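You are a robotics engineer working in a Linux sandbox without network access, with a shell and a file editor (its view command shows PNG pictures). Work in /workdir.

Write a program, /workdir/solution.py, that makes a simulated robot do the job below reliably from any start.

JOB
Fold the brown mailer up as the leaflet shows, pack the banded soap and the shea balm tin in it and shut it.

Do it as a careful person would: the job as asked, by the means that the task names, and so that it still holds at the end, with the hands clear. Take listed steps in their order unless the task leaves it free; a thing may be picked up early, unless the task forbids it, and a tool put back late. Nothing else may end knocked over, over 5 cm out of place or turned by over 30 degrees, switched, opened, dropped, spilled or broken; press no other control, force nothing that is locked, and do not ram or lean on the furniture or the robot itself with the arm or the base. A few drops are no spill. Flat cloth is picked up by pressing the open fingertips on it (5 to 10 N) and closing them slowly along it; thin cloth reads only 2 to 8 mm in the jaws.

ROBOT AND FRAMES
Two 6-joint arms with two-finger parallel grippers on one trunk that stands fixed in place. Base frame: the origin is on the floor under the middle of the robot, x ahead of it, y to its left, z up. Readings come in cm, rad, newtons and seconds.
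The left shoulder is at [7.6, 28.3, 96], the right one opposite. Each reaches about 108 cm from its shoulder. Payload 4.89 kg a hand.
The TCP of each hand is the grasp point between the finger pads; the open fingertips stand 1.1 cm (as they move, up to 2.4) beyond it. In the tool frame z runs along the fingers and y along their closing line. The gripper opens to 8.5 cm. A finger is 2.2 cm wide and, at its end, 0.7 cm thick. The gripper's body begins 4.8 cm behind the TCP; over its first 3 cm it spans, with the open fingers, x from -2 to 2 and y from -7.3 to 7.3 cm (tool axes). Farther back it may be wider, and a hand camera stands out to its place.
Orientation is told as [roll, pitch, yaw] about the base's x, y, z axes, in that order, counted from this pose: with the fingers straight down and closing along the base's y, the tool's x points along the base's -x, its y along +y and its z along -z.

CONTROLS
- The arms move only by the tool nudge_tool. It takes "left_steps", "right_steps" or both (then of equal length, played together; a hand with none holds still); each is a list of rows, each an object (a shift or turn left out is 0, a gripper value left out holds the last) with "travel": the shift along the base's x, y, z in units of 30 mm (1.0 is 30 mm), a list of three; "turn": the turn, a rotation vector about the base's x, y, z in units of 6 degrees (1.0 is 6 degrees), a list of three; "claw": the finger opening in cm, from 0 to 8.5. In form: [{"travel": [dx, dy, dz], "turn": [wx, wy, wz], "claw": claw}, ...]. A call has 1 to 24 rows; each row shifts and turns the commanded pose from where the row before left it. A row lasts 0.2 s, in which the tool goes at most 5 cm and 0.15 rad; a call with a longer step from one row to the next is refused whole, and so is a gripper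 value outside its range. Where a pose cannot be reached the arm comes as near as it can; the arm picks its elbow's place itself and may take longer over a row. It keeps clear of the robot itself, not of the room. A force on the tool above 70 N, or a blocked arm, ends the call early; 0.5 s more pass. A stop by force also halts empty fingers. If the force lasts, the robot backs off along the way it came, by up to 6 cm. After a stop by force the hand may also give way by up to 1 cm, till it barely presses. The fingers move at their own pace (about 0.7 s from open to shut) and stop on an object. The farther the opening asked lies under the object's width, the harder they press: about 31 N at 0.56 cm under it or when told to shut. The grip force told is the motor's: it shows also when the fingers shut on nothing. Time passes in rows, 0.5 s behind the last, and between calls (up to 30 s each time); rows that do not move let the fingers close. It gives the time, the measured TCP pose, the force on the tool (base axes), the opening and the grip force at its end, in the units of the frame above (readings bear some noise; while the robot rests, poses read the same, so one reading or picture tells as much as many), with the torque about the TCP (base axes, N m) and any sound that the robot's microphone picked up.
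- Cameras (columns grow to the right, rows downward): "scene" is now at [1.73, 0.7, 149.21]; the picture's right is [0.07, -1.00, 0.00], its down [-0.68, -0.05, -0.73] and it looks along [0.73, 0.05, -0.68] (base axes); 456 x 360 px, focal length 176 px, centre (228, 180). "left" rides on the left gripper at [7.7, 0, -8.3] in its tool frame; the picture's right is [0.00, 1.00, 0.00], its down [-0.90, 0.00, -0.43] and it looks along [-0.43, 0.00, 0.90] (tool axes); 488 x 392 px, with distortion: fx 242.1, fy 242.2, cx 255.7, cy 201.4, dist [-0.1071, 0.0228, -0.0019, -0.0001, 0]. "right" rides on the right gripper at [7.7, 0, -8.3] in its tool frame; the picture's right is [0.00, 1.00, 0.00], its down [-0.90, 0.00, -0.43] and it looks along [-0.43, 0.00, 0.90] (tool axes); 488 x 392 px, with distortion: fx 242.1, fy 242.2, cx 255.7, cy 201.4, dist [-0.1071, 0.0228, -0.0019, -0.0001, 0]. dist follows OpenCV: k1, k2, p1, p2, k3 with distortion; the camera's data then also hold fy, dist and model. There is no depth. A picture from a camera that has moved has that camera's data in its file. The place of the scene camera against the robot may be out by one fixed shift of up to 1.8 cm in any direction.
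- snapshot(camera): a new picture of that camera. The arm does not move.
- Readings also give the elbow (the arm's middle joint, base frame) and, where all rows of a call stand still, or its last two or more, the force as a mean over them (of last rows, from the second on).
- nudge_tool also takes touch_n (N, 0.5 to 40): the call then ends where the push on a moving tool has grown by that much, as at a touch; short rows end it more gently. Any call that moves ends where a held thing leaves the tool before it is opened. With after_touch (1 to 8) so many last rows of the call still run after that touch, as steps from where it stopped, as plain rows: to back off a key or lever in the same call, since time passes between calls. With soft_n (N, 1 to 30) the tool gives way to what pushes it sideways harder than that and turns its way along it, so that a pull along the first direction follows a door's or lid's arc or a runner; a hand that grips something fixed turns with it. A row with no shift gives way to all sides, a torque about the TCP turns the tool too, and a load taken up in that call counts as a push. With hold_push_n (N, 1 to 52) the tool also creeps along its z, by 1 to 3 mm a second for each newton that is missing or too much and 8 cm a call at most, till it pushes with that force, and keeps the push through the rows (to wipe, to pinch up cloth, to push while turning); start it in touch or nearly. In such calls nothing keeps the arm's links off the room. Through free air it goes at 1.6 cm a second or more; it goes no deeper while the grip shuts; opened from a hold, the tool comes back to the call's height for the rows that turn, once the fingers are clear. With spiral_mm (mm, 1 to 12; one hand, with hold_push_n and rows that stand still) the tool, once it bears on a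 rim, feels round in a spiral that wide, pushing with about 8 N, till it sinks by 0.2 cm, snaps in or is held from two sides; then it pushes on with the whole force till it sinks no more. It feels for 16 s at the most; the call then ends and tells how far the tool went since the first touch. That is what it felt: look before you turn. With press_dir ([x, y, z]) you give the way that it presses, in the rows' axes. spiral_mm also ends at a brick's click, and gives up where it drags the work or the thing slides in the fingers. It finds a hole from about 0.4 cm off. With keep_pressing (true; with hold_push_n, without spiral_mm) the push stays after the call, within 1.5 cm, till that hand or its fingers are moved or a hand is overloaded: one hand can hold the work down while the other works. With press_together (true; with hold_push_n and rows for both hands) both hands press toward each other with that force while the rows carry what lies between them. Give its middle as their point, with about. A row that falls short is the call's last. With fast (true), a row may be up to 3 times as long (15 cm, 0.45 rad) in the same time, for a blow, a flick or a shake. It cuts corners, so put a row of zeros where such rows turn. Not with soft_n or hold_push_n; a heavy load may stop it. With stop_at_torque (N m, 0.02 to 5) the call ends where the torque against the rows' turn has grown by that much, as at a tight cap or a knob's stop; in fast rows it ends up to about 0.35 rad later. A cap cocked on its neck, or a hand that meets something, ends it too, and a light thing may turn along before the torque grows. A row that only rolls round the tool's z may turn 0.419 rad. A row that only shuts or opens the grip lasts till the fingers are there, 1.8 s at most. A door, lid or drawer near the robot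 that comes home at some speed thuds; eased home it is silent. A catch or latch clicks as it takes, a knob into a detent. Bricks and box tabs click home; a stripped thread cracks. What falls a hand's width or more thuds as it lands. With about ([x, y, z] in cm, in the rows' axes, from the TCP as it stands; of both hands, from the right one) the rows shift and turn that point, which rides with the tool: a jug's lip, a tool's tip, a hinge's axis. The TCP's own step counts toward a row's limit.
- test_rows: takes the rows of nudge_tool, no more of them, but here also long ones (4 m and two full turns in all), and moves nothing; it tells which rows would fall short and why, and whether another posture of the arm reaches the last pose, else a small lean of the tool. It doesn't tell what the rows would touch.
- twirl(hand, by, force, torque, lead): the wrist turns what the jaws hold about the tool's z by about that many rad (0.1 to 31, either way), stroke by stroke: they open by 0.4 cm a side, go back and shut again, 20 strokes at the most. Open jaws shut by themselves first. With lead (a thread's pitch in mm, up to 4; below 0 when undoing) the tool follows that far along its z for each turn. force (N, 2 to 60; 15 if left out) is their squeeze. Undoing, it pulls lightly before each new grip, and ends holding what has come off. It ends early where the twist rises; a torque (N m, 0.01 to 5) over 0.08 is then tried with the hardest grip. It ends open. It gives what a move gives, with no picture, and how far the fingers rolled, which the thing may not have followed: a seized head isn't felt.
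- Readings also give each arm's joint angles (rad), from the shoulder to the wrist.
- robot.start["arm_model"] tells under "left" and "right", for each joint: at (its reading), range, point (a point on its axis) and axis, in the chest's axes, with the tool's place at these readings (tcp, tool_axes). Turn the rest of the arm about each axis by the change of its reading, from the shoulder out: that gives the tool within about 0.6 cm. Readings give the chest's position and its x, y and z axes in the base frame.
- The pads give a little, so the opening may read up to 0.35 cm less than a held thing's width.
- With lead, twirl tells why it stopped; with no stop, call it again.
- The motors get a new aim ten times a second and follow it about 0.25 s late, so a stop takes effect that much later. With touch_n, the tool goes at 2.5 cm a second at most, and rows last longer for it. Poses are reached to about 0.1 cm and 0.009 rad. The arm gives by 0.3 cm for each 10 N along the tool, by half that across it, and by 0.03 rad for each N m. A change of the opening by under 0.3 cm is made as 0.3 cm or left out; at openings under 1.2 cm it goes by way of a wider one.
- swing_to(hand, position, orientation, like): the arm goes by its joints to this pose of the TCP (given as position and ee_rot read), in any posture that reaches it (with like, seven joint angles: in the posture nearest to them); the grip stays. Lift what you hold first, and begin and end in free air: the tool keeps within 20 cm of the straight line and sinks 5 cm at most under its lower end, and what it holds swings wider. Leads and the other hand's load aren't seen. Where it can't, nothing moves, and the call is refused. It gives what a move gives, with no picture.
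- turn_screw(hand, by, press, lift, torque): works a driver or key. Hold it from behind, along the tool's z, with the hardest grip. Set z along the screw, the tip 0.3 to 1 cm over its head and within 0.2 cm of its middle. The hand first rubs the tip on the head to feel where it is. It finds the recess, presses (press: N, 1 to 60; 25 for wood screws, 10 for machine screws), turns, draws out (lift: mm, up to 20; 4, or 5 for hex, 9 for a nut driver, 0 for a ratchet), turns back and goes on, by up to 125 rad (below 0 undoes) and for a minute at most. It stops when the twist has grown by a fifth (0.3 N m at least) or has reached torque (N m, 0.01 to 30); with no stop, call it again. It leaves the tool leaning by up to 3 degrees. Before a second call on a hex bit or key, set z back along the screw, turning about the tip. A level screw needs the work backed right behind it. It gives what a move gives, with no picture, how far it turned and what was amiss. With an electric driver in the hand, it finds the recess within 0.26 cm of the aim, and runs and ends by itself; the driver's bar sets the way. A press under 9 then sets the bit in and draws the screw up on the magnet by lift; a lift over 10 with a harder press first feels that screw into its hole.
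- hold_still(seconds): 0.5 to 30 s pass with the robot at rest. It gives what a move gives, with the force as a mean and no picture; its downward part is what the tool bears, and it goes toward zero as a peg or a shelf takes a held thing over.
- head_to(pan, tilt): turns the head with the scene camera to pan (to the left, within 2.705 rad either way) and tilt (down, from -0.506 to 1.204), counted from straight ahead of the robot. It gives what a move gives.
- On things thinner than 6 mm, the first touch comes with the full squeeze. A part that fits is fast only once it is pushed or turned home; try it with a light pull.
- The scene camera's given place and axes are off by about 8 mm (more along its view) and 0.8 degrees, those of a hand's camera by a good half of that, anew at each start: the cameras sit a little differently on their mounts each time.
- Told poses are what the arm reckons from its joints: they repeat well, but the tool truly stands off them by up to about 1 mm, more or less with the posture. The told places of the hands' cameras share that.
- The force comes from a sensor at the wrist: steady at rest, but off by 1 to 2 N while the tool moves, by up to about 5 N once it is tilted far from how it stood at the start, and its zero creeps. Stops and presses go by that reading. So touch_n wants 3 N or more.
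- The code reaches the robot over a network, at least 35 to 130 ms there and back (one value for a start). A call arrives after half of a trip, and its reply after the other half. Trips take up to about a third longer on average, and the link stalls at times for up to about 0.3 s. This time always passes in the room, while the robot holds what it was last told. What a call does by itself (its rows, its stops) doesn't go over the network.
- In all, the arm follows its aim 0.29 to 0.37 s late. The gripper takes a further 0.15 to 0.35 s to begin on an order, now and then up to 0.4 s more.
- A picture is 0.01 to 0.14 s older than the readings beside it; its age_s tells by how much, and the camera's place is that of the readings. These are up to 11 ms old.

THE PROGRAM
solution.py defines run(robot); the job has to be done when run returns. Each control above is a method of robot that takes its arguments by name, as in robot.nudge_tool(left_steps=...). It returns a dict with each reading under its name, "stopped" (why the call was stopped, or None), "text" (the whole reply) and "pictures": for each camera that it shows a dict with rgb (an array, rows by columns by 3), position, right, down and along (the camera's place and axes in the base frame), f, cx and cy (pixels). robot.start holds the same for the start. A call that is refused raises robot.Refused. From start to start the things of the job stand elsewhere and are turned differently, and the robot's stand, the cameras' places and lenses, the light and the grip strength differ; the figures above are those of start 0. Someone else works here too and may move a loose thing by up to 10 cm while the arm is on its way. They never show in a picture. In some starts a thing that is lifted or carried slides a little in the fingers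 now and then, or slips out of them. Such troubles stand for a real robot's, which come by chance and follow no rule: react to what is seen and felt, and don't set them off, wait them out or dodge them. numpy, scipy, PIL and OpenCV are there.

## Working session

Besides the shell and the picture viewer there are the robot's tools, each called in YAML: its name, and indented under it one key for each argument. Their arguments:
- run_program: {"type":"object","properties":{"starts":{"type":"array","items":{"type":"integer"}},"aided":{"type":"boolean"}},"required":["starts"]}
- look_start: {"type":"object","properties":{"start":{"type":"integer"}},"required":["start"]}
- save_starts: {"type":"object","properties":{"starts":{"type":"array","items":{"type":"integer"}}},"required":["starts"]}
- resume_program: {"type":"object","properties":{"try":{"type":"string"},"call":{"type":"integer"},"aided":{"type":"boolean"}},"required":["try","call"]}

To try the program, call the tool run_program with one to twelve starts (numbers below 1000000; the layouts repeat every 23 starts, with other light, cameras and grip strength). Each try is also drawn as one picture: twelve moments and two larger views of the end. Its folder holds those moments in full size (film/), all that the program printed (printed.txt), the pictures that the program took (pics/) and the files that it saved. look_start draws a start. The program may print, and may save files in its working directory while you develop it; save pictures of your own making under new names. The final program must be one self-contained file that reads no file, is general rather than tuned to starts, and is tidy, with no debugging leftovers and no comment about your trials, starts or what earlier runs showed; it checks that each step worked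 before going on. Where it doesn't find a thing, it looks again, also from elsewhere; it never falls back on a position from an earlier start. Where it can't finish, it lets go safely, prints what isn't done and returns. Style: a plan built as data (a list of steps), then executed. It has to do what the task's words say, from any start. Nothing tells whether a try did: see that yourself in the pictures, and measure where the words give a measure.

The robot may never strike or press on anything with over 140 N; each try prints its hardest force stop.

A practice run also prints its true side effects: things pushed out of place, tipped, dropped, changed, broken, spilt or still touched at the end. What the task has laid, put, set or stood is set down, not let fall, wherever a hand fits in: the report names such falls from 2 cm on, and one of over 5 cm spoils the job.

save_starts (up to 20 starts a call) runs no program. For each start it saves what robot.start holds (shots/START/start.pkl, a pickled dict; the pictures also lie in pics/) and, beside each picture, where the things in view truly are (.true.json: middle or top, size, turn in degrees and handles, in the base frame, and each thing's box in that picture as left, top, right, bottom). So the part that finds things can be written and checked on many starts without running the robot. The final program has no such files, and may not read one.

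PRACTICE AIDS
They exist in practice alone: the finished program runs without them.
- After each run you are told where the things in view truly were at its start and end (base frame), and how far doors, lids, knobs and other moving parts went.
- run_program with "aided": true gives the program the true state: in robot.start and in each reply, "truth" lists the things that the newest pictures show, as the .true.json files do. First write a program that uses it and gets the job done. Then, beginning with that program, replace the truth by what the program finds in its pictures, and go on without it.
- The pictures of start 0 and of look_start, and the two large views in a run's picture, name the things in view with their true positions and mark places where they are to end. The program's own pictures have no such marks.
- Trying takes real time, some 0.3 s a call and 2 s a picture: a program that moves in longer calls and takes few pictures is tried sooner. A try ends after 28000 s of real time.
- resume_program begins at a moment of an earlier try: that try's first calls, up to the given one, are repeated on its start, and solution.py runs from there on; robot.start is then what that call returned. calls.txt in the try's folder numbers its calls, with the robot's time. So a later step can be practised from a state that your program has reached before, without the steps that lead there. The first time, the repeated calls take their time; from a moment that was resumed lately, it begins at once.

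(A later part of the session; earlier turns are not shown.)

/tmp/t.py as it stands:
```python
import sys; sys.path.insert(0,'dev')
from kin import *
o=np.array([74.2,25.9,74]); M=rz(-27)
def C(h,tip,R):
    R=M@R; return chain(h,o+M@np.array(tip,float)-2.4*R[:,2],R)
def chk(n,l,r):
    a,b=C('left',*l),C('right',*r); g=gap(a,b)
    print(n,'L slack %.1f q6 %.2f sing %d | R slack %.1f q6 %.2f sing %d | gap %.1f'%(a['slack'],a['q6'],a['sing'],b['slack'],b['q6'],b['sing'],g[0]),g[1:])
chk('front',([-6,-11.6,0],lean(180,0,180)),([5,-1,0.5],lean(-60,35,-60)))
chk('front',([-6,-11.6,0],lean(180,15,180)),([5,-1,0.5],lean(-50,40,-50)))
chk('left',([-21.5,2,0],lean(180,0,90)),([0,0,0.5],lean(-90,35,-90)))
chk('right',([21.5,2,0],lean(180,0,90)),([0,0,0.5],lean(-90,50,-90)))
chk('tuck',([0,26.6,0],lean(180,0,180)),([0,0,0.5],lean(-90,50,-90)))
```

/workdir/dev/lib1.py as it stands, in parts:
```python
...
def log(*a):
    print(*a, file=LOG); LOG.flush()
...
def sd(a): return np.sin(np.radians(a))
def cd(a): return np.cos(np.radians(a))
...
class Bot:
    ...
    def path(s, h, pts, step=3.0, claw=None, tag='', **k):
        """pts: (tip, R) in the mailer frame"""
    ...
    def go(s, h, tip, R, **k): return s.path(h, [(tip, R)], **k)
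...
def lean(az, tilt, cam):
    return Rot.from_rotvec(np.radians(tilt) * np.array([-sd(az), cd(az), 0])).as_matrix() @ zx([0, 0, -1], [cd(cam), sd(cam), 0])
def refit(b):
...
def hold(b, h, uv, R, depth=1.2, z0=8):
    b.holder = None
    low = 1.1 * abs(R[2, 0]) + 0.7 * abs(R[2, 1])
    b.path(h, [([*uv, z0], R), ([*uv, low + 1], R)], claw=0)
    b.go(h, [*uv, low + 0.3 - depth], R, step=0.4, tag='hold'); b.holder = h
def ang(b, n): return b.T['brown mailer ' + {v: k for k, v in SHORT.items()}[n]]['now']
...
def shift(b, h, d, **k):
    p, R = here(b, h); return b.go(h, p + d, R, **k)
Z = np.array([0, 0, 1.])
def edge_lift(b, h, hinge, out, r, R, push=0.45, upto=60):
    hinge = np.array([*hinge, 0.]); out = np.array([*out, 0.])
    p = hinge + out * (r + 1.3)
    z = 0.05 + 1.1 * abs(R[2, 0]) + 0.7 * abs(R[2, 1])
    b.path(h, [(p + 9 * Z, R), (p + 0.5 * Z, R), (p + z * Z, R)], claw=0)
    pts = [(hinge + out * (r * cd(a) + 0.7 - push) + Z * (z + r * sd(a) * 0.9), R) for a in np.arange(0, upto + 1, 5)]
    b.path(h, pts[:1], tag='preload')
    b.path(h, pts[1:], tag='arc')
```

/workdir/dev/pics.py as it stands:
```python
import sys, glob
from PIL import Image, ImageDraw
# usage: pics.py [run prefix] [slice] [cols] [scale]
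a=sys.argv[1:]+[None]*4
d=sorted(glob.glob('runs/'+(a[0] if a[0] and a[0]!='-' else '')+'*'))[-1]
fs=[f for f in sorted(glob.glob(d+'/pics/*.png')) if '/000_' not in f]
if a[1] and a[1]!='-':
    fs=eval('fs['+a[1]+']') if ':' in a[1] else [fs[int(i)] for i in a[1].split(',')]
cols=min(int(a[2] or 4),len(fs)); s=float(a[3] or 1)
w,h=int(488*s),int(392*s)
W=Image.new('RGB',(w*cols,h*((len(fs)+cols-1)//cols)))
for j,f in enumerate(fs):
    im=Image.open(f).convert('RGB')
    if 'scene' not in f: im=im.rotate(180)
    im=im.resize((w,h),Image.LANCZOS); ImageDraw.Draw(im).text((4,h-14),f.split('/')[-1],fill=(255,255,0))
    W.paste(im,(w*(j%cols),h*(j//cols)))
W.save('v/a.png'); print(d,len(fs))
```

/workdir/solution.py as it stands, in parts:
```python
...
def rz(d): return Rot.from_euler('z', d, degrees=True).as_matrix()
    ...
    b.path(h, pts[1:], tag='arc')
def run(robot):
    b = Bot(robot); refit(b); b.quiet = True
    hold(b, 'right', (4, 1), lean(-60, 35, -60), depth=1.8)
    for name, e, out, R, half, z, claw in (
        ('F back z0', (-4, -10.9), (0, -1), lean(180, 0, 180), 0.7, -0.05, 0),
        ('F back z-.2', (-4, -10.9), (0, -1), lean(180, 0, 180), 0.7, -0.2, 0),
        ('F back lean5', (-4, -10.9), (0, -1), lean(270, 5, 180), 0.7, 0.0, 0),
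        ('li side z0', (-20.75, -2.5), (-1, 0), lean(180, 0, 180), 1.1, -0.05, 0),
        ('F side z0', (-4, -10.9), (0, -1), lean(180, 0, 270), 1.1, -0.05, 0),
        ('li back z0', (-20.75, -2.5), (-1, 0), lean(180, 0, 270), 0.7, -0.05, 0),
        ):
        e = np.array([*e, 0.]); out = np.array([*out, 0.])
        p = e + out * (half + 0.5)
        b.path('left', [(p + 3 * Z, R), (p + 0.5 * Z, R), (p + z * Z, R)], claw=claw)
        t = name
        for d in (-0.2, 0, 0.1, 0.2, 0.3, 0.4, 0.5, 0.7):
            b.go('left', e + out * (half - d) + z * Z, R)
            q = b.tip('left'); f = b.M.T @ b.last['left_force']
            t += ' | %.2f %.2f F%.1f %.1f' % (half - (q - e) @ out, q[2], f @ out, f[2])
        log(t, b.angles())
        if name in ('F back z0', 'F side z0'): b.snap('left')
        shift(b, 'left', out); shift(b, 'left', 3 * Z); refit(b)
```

```bash
cd /workdir; cat $(ls -d runs/* | tail -1)/log.txt; python3 dev/pics.py - - 2 1.8
```

```text
#2 6.7 hold: r(4.04 1.08 0.82) F(-6.6 -7.2 27.8) 
F back z0 | -0.21 0.00 F0.8 4.4 | -0.12 0.00 F2.3 4.1 | -0.01 -0.02 F2.0 4.3 | 0.07 -0.04 F3.3 4.0 | 0.16 -0.03 F4.9 3.7 | 0.21 -0.03 F5.6 3.8 | 0.22 0.00 F6.3 3.9 | 0.32 0.00 F8.2 4.3 
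F back z-.2 | -0.35 -0.03 F3.0 7.4 | -0.11 -0.02 F4.3 7.6 | -0.08 -0.02 F3.8 6.6 | 0.03 -0.01 F4.4 6.9 | 0.05 -0.01 F6.6 7.4 | 0.08 -0.01 F8.2 7.4 | 0.11 -0.01 F10.2 7.2 | 0.24 -0.02 F11.0 7.7 
F back lean5 | -0.26 0.02 F2.4 3.9 | -0.06 0.01 F2.7 4.0 | 0.06 0.02 F2.5 4.0 | 0.08 0.02 F3.3 3.8 | 0.24 0.11 F4.0 6.9 | 0.31 0.20 F4.1 7.3 | 0.42 0.21 F4.3 7.7 | 0.58 0.25 F4.3 8.8 
li side z0 | -0.21 -0.04 F1.7 5.5 | -0.11 -0.04 F6.5 6.0 | -0.11 -0.04 F9.4 6.6 | -0.11 -0.04 F10.9 7.4 | -0.10 -0.03 F14.5 8.1 | -0.06 0.00 F15.6 8.5 | -0.00 0.00 F17.4 9.0 | 0.20 0.02 F17.3 9.1 MOVED(0.3 -0.0 0.1 y-0 t0) 
F side z0 | -0.24 -0.02 F3.9 6.6 | -0.12 -0.01 F3.6 6.7 | -0.04 -0.01 F5.0 6.8 | -0.03 -0.01 F7.4 7.0 | -0.03 -0.01 F11.2 7.6 | 0.04 -0.01 F11.9 7.0 | 0.08 0.01 F14.1 8.0 | 0.13 0.00 F16.4 8.5 MOVED(-0.1 0.2 0.1 y-0 t0) 
li back z0 | -0.17 -0.01 F3.1 6.1 | -0.05 -0.02 F5.1 6.3 | -0.02 -0.02 F8.1 7.3 | -0.01 -0.02 F10.3 7.9 | 0.05 -0.01 F12.4 8.1 | 0.09 -0.01 F15.9 9.1 | 0.10 -0.01 F16.7 9.5 | 0.15 -0.01 F20.5 10.4 
runs/012_start8 2
```

View /workdir/v/a.png

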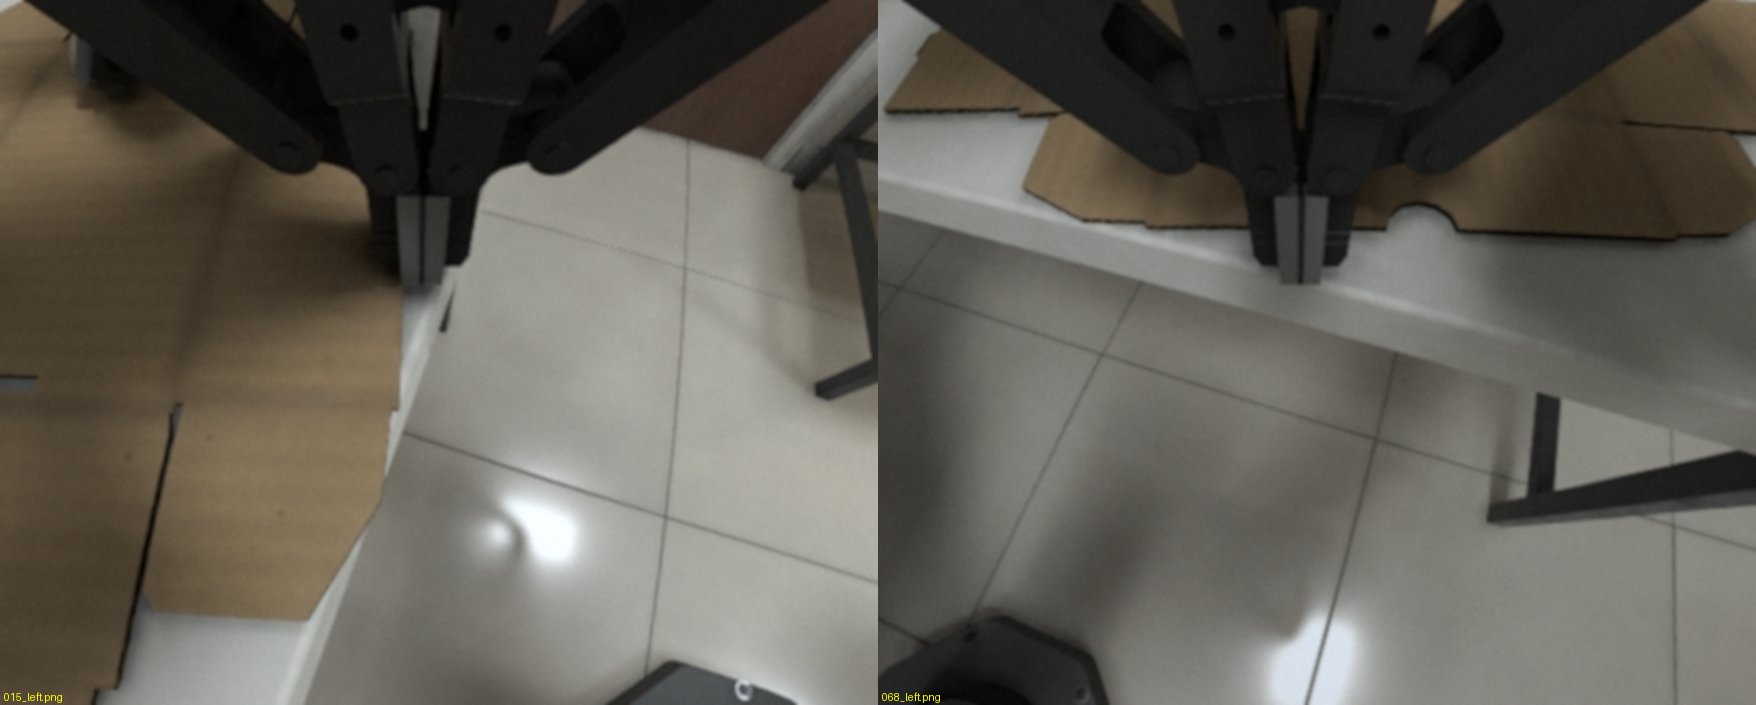

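```bash
cd /workdir
python3 - <<'EOF'
s=open('dev/lib1.py').read()
s=s[:s.index('def edge_lift')]+'''def edge_lift(b, h, hinge, out, r, R, push=0.3, upto=60, half=1.1):
    hinge = np.array([*hinge, 0.]); out = np.array([*out, 0.])
    p = hinge + out * (r + half + 0.5)
    z = 1.1 * abs(R[2, 0]) + 0.7 * abs(R[2, 1])
    b.path(h, [(p + 9 * Z, R), (p + 0.5 * Z, R), (p + (z - 0.1) * Z, R), (hinge + out * (r + half - push) + (z - 0.1) * Z, R)], claw=0, tag='preload')
    pts = [(hinge + out * (r * cd(a) + half - push) + Z * (z + r * sd(a) * 0.9), R) for a in np.arange(0, upto + 1, 5)]
    b.path(h, pts[1:], tag='arc')
'''
open('dev/lib1.py','w').write(s)
r=open('runs/011_start8/solution.py').read(); r=r[r.index('def run(robot)'):]
r=r.replace("(-9.8, -5.15), (0, -1), 5.5, lean(180, 0, 180), upto=75","(-4, -5.15), (0, -1), 5.75, lean(180, 0, 270), upto=65")
open('solution.py','w').write(s+r)
EOF
```

```text
(no output)
```

run_program:
  starts: [8]
  aided: true

```text
start 8: the program ran to its end; ended at 14 s after 4 calls; force stops 0; side effects: soap mailer is still touched; picture: runs/013_start8/film.png
truly, at the start (base frame, cm): brown mailer middle [74.2, 25.9, 74.1], turned -27.0 degrees; banded soap middle [93.9, -1.0, 75.0], turned -136.0 degrees; brown mailer inside top [74.4, 26.2, 74.3], turned -27.0 degrees; shea balm tin middle [102.0, 15.3, 74.9], turned -10.0 degrees; brown mailer left back ear middle [68.2, 37.8, 74.1], turned to 0.0 degrees (shut 90.0, open 0.0); brown mailer left inner wall middle [58.0, 34.0, 74.1], turned to -0.0 degrees (shut 90.0, open 0.0); gift tray middle [53.0, 56.6, 75.4], turned -45.0 degrees; brown mailer left lid wing middle [72.6, 44.6, 74.1], turned to 0.0 degrees (shut 90.0, open 0.0); brown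 mailer left wall top middle [60.8, 32.6, 74.1], turned to -0.0 degrees (shut 90.0, open 0.0); brown mailer left outer wall middle [63.7, 31.2, 74.1], turned to -0.0 degrees (shut 90.0, open 0.0); brown mailer back wall middle [77.8, 33.1, 74.1], turned to -0.0 degrees (shut 90.0, open 0.0); brown mailer left front ear middle [61.1, 23.6, 74.1], turned to -0.0 degrees (shut 90.0, open 0.0); brown mailer lid middle [81.4, 40.1, 74.1], turned to -0.0 degrees (shut 90.0, open 0.0); brown mailer tuck flap middle [84.8, 46.8, 74.1], turned to -0.0 degrees (shut 90.0, open 0.0); brown mailer front wall middle [70.6, 18.7, 74.1], turned to 0.0 degrees (shut 90.0, open 0.0); brown mailer right lid wing middle [90.2, 35.7, 74.1], turned to 0.0 degrees (shut 90.0, open 0.0)
truly, at the end (base frame, cm): brown mailer middle [74.3, 26.0, 74.1], turned -27.0 degrees; banded soap middle [93.9, -1.0, 75.0], turned -136.0 degrees; brown mailer inside top [74.5, 26.3, 74.3], turned -27.0 degrees; brown mailer right outer wall middle [84.8, 20.6, 74.2], turned to 0.1 degrees (shut 90.0, open 0.0); brown mailer front wall middle [70.7, 18.9, 74.2], turned to 0.3 degrees (shut 90.0, open 0.0); brown mailer left front ear middle [61.2, 23.9, 74.2], turned to 0.0 degrees (shut 90.0, open 0.0); brown mailer back wall middle [78.0, 33.2, 74.1], turned to 0.0 degrees (shut 90.0, open 0.0); brown mailer right front ear middle [80.2, 14.0, 74.2], turned to 0.0 degrees (shut 90.0, open 0.0); brown mailer right back ear middle [87.5, 28.1, 74.2], turned to 0.0 degrees (shut 90.0, open 0.0); brown mailer right wall top middle [87.7, 19.1, 74.2], turned to -0.0 degrees (shut 90.0, open 0.0); brown mailer left outer wall middle [63.9, 31.4, 74.2], turned to 0.2 degrees (shut 90.0, open 0.0); brown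 mailer right inner wall middle [90.4, 17.7, 74.2], turned to -0.0 degrees (shut 90.0, open 0.0); brown mailer left wall top middle [61.0, 32.9, 74.2], turned to -0.0 degrees (shut 90.0, open 0.0); brown mailer lid middle [81.7, 40.2, 74.2], turned to -0.0 degrees (shut 90.0, open 0.0); brown mailer right lid wing middle [90.4, 35.7, 74.2], turned to 0.0 degrees (shut 90.0, open 0.0); brown mailer left back ear middle [68.4, 37.9, 74.2], turned to 0.0 degrees (shut 90.0, open 0.0)
truly, parts that move: brown mailer left back ear turns from 90 (shut) to 0 (open) degrees: 0 at the start, 0 to 0 on the way, 0 at the end; brown mailer left inner wall turns from 90 (shut) to 0 (open) degrees: -0 at the start, -0 to -0 on the way, -0 at the end; brown mailer left lid wing turns from 90 (shut) to 0 (open) degrees: 0 at the start, 0 to 0 on the way, 0 at the end; brown mailer left wall top turns from 90 (shut) to 0 (open) degrees: -0 at the start, -0 to -0 on the way, -0 at the end; brown mailer left outer wall turns from 90 (shut) to 0 (open) degrees: -0 at the start, -0 to 0.2 on the way, 0.2 at the end; brown mailer back wall turns from 90 (shut) to 0 (open) degrees: -0 at the start, -0 to -0 on the way, 0 at the end; brown mailer left front ear turns from 90 (shut) to 0 (open) degrees: -0 at the start, -0 to -0 on the way, 0 at the end; brown mailer lid turns from 90 (shut) to 0 (open) degrees: -0 at the start, -0 to -0 on the way, -0 at the end
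```

```bash
cd /workdir; cat $(ls -d runs/* | tail -1)/log.txt
```

```text
#1 4.6 : r(4.01 1.11 1.68) F(-1.4 1.1 0.3) 
#2 6.5 hold: r(3.99 1.09 0.83) F(-5.9 -6.2 24.5) 
#3 10.5 preload: l(-4.10 -11.95 -0.01) F(-0.5 -5.3 2.5) H24 
#4 13.8 arc: l(-4.05 -8.45 4.74) F(-0.1 -0.0 0.2) H24 
```

```bash
cd /workdir && cat >> /tmp/t.py <<'EOF'
chk('front2',([-3,-12,0],lean(180,0,270)),([2,1.5,-1],lean(-55,35,125)))
chk('front2',([-5,-12,0],lean(180,0,270)),([2,1.5,-1],lean(-60,30,120)))
EOF
python3 /tmp/t.py | tail -2
cat >> dev/lib1.py <<'EOF'
def hold2(b, h, uv, R, depth=1.5, z0=8, via=None):
    b.holder = None
    low = 1.1 * abs(R[2, 0]); e = np.array([*uv, 0.]) + 1.3 * R[:, 2]
    b.path(h, (via or []) + [(e + z0 * Z, R), (e + (low + 1) * Z, R)], claw=8.5)
    b.go(h, e + (low + 0.3 - depth) * Z, R, step=0.4, tag='hold'); b.holder = h
    log(b.last[h + '_joint angles'])
EOF
cat dev/lib1.py > solution.py; cat >> solution.py <<'EOF'
def run(robot):
    b = Bot(robot); refit(b); b.quiet = True
    hold2(b, 'right', (2, 1.5), lean(-60, 30, 120), depth=1.8, via=[([8, -15, 18], lean(-60, 10, 200))])
    R = lean(180, 0, 270); half = 1.1; r = 5.75; out = np.array([0, -1., 0]); hinge = np.array([-5, -5.15, 0])
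    for push in (0.5, 0.8, 1.1):
        p = hinge + out * (r + half + 0.5)
        b.path('left', [(p + 9 * Z, R), (p + 0.5 * Z, R), (p - 0.1 * Z, R), (hinge + out * (r + half - push) - 0.1 * Z, R)], claw=0, tag=f'preload {push}')
        for a in (1, 2, 3, 5, 8, 12, 20, 30, 45, 60):
            b.go('left', hinge + out * (r * cd(a) + half - push) + Z * (r * sd(a) * 0.9), R, step=0.4, tag=f'a{a}')
            if a > 4 and ang(b, 'F') < 1: break
        shift(b, 'left', [0, -4, 0]); shift(b, 'left', [-5, 0, 5], tag='off')
        refit(b)
        if ang(b, 'F') > 10: break
    else: return
EOF
python3 - <<'EOF'
r=open('/workdir/runs/011_start8/solution.py').read(); r=r[r.index("    shift(b, 'right', [0, 0, 8])"):]
r=r.replace("lean(-90, 45, 0)","lean(-90, 45, 180)")
open('/workdir/solution.py','a').write("    b.holder = None\n"+r)
EOF
```

```text
front2 L slack 27.7 q6 1.29 sing 90 | R slack 2.2 q6 1.98 sing 57 | gap 2.0 ('link', 'body')
front2 L slack 29.7 q6 1.28 sing 90 | R slack 2.2 q6 2.09 sing 63 | gap 2.2 ('w3', 'w2')
```

```bash
cd /workdir && cat >> /tmp/t.py <<'EOF'
chk('front3',([-5,-12,0],lean(180,0,270)),([2,1.5,-1],lean(-55,38,125)))
o=np.array([57.3,-6.9,74]); M=rz(-93)
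chk('cal',([3.38,3.71,-1.08],lean(0,0,75)),([-0.63,-13.4,5.22],lean(-90,5,0)))
EOF
python3 /tmp/t.py | tail -2; sed -i 's/lean(-60, 30, 120)/lean(-55, 38, 125)/' solution.py
```

```text
front3 L slack 29.7 q6 1.28 sing 90 | R slack 2.6 q6 1.98 sing 54 | gap 2.5 ('link', 'link')
cal L slack 16.9 q6 -2.87 sing 90 | R slack 41.4 q6 -0.99 sing 87 | gap 1.5 ('w2', 'w3')
```

run_program:
  starts: [8]
  aided: true

```text
start 8: the program ran to its end; ended at 71 s after 39 calls; force stops 11, the hardest at 96 N; side effects: none; picture: runs/014_start8/film.png
truly, at the start (base frame, cm): brown mailer middle [74.2, 25.9, 74.1], turned -27.0 degrees; banded soap middle [93.9, -1.0, 75.0], turned -136.0 degrees; brown mailer inside top [74.4, 26.2, 74.3], turned -27.0 degrees; shea balm tin middle [102.0, 15.3, 74.9], turned -10.0 degrees; brown mailer left back ear middle [68.2, 37.8, 74.1], turned to 0.0 degrees (shut 90.0, open 0.0); brown mailer left inner wall middle [58.0, 34.0, 74.1], turned to -0.0 degrees (shut 90.0, open 0.0); gift tray middle [53.0, 56.6, 75.4], turned -45.0 degrees; brown mailer left lid wing middle [72.6, 44.6, 74.1], turned to 0.0 degrees (shut 90.0, open 0.0); brown mailer left wall top middle [60.8, 32.6, 74.1], turned to -0.0 degrees (shut 90.0, open 0.0); brown mailer left outer wall middle [63.7, 31.2, 74.1], turned to -0.0 degrees (shut 90.0, open 0.0); brown mailer back wall middle [77.8, 33.1, 74.1], turned to -0.0 degrees (shut 90.0, open 0.0); brown mailer left front ear middle [61.1, 23.6, 74.1], turned to -0.0 degrees (shut 90.0, open 0.0); brown mailer lid middle [81.4, 40.1, 74.1], turned to -0.0 degrees (shut 90.0, open 0.0); brown mailer tuck flap middle [84.8, 46.8, 74.1], turned to -0.0 degrees (shut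 90.0, open 0.0); brown mailer front wall middle [70.6, 18.7, 74.1], turned to 0.0 degrees (shut 90.0, open 0.0); brown mailer right lid wing middle [90.2, 35.7, 74.1], turned to 0.0 degrees (shut 90.0, open 0.0)
truly, at the end (base frame, cm): brown mailer middle [73.2, 22.8, 74.2], turned -31.0 degrees; banded soap middle [93.9, -1.0, 75.0], turned -136.0 degrees; brown mailer inside top [73.4, 23.2, 74.3], turned -31.0 degrees; shea balm tin middle [102.0, 15.3, 74.9], turned -10.0 degrees; brown mailer back wall middle [77.3, 29.8, 74.2], turned to -0.3 degrees (shut 90.0, open 0.0); brown mailer left back ear middle [67.9, 35.1, 74.2], turned to 0.0 degrees (shut 90.0, open 0.0); brown mailer front wall middle [69.2, 16.0, 75.1], turned to 18.7 degrees (shut 90.0, open 0.0); brown mailer left outer wall middle [63.0, 28.8, 74.2], turned to -0.0 degrees (shut 90.0, open 0.0); brown mailer left lid wing middle [72.8, 41.6, 74.2], turned to 0.0 degrees (shut 90.0, open 0.0); brown mailer lid middle [81.3, 36.5, 74.2], turned to 0.2 degrees (shut 90.0, open 0.0); brown mailer right outer wall middle [83.3, 16.8, 74.2], turned to -0.0 degrees (shut 90.0, open 0.0); brown mailer right front ear middle [78.5, 10.7, 75.0], turned to 0.0 degrees (shut 90.0, open 0.0); brown mailer left wall top middle [60.3, 30.4, 74.2], turned to -0.0 degrees (shut 90.0, open 0.0); brown mailer right back ear middle [86.4, 24.2, 74.2], turned to 0.0 degrees (shut 90.0, open 0.0); brown mailer right wall top middle [86.1, 15.2, 74.2], turned to 0.0 degrees (shut 90.0, open 0.0); brown mailer left inner wall middle [57.5, 32.0, 74.2], turned to -0.0 degrees (shut 90.0, open 0.0)
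truly, parts that move: brown mailer left back ear turns from 90 (shut) to 0 (open) degrees: 0 at the start, 0 to 0 on the way, 0 at the end; brown mailer left inner wall turns from 90 (shut) to 0 (open) degrees: -0 at the start, -0 to -0 on the way, -0 at the end; brown mailer left lid wing turns from 90 (shut) to 0 (open) degrees: 0 at the start, 0 to 0 on the way, 0 at the end; brown mailer left wall top turns from 90 (shut) to 0 (open) degrees: -0 at the start, -0 to -0 on the way, -0 at the end; brown mailer left outer wall turns from 90 (shut) to 0 (open) degrees: -0 at the start, -0 to -0 on the way, -0 at the end; brown mailer back wall turns from 90 (shut) to 0 (open) degrees: -0 at the start, -0.3 to -0 on the way, -0.3 at the end; brown mailer left front ear turns from 90 (shut) to 0 (open) degrees: -0 at the start, -0 to -0 on the way, 0 at the end; brown mailer lid turns from 90 (shut) to 0 (open) degrees: -0 at the start, -0 to 0.2 on the way, 0.2 at the end
```

```bash
cd /workdir; cat $(ls -d runs/* | tail -1)/log.txt
```

```text
#2 7.5 hold: r(1.48 2.22 -0.17) F(-5.2 -5.9 27.7) w8.56 
[0.478, 1.401, 0.0, 0.454, 2.103, 0.942, 1.979]
#3 11.5 preload 0.5: l(-5.03 -11.88 0.00) F(-0.5 -10.1 2.4) H26 
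#4 12.3 a1: l(-5.04 -11.88 0.07) F(-1.3 -9.1 -0.2) H27 F=0.8
#5 13.2 a2: l(-5.04 -11.83 0.15) F(-1.0 -9.4 -0.6) H26 F=1.5
#6 14.0 a3: l(-5.05 -11.82 0.26) F(1.2 -8.3 -0.6) H26 F=2.5
#7 14.9 a5: l(-5.05 -11.78 0.42) F(-0.2 -9.3 -1.2) H27 F=4.2
#8 15.7 a8: l(-5.05 -11.78 0.65) F(0.9 -8.9 -1.4) H26 F=6.6
#9 16.5 a12: l(-5.05 -11.72 0.97) F(0.6 -8.4 -1.8) H26 F=9.6
#10 17.6 a20: l(-5.08 -11.57 1.62) F(-0.2 -9.4 -2.0) H26 F=15.4
#11 18.8 a30: l(-5.07 -11.19 2.58) F(-1.1 -10.6 -0.5) H26 MOVED(0.1 0.2 0.1 y-2 t0) F=24.9
#12 20.2 a45: l(-5.06 -10.26 3.93) F(-3.7 -11.9 6.6) H26 MOVED(0.1 0.2 0.1 y-2 t0) F=41.1
#13 21.7 a60: l(-5.05 -9.04 4.96) F(-2.0 -11.7 11.7) H26 MOVED(0.1 0.3 0.1 y-2 t0) F=57.1
#15 24.8 off: l(-10.03 -12.69 9.47) F(-0.3 0.1 0.0) H26 MOVED(0.1 0.2 0.1 y-2 t0) F=24.8
#19 33.8 : l(-3.98 -2.28 8.53) F(-0.1 -0.2 0.2) w8.51 F=24.8 left hand out of reach, approached as far as the arm can: row 15 (row 15: joint 6 at its end (1 is at the shoulder); short by 0.3 cm and 0.07 rad)
#20 39.3 : l(-4.38 2.42 5.02) F(-0.1 0.0 1.0) w8.51 F=24.8 left hand out of reach, approached as far as the arm can: row 24 (row 24: joint 6 at its end (1 is at the shoulder); short by 0.3 cm and 0.035 rad)
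#21 41.0 : r(3.00 -10.84 1.06) F(-1.6 0.7 0.8) w8.51 H1 F=24.8 stops so far: 1, the hardest at 70 N stopped in row 5 (right hand): the force on the tool passed its limit at 70 N (the readings are from after the stop); the commanded pose is now the measured one
#22 42.3 push110: r(3.03 -10.59 0.93) F(-3.9 -2.8 4.4) w8.51 H0 F=24.8 stops so far: 2, the hardest at 79 N stopped in row 4 (right hand): the force on the tool passed its limit at 79 N (the readings are from after the stop); the commanded pose is now the measured one
#23 43.4 back: r(3.03 -10.48 0.80) F(-1.6 -3.3 2.1) w8.51 H0 F=24.8 stops so far: 3, the hardest at 80 N stopped in row 3 (right hand): the force on the tool passed its limit at 80 N (the readings are from after the stop); the commanded pose is now the measured one
#24 44.8 push130: r(2.81 -10.52 1.17) F(-5.1 -3.6 4.7) w8.56 H1 F=24.8 stops so far: 4, the hardest at 82 N stopped in row 5 (right hand): the force on the tool passed its limit at 82 N (the readings are from after the stop); the commanded pose is now the measured one
#25 45.9 back: r(2.85 -10.41 1.06) F(-1.8 -4.7 1.8) w8.51 H0 F=24.8 stops so far: 5, the hardest at 82 N stopped in row 3 (right hand): the force on the tool passed its limit at 80 N (the readings are from after the stop); the commanded pose is now the measured one
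#26 47.2 push150: r(2.73 -10.49 1.37) F(-3.6 -6.5 3.4) w8.56 H0 F=24.8 stops so far: 6, the hardest at 88 N stopped in row 5 (right hand): the force on the tool passed its limit at 88 N (the readings are from after the stop); the commanded pose is now the measured one
#27 48.2 back: r(2.74 -10.39 1.27) F(-1.3 -5.2 0.5) w8.51 H0 F=24.8 stops so far: 7, the hardest at 88 N stopped in row 3 (right hand): the force on the tool passed its limit at 76 N (the readings are from after the stop); the commanded pose is now the measured one
#28 49.6 push165: r(2.59 -10.43 1.58) F(-4.3 -5.3 2.4) w8.56 H1 F=24.8 stops so far: 8, the hardest at 93 N stopped in row 4 (right hand): the force on the tool passed its limit at 93 N (the readings are from after the stop); the commanded pose is now the measured one
#29 50.6 back: r(2.66 -10.31 1.37) F(0.5 -7.9 1.8) w8.56 H0 F=24.8 stops so far: 9, the hardest at 96 N stopped in row 3 (right hand): the force on the tool passed its limit at 96 N (the readings are from after the stop); the commanded pose is now the measured one
#30 51.9 push178: r(2.43 -10.16 2.00) F(-3.3 -0.7 5.7) w8.56 H0 F=24.8 stops so far: 10, the hardest at 96 N stopped in row 4 (right hand): the force on the tool passed its limit at 89 N (the readings are from after the stop); the commanded pose is now the measured one
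#31 52.9 back: r(2.62 -9.42 1.94) F(-1.7 -1.3 4.8) w8.6 H0 F=24.8 stops so far: 11, the hardest at 96 N stopped in row 2 (right hand): the force on the tool passed its limit at 70 N (the readings are from after the stop); the commanded pose is now the measured one
#34 56.8 rev55: r(2.99 -7.35 4.37) F(-1.2 3.0 1.0) w8.51 H0 MOVED(0.3 -1.3 0.2 y-2 t0) F=17 stops so far: 11, the hardest at 96 N
#35 59.0 off: r(3.00 -3.04 7.85) F(-1.3 1.8 -0.3) w8.51 H0 MOVED(0.3 -1.3 0.2 y-2 t0) F=18.5 stops so far: 11, the hardest at 96 N
#36 63.5 rev30: r(2.96 -9.04 3.08) F(-1.1 2.0 1.6) w8.51 H0 MOVED(0.6 -2.9 1.2 y-3 t12) F=15.1 stops so far: 11, the hardest at 96 N
#37 65.5 off: r(2.95 -3.15 7.83) F(-1.2 2.2 0.0) w8.51 H0 MOVED(0.4 -1.6 0.2 y-2 t0) F=18.5 stops so far: 11, the hardest at 96 N
#38 69.1 rev5: r(2.92 -10.05 1.58) F(-3.8 1.0 9.3) w8.39 H1 MOVED(0.4 -3.7 1.6 y-3 t16) F=15.4 stops so far: 11, the hardest at 96 N
#39 71.2 off: r(3.00 -3.14 7.84) F(-1.7 2.4 -1.2) w8.51 H0 MOVED(0.5 -3.4 0.2 y-3 t0) F=18.7 stops so far: 11, the hardest at 96 N
```

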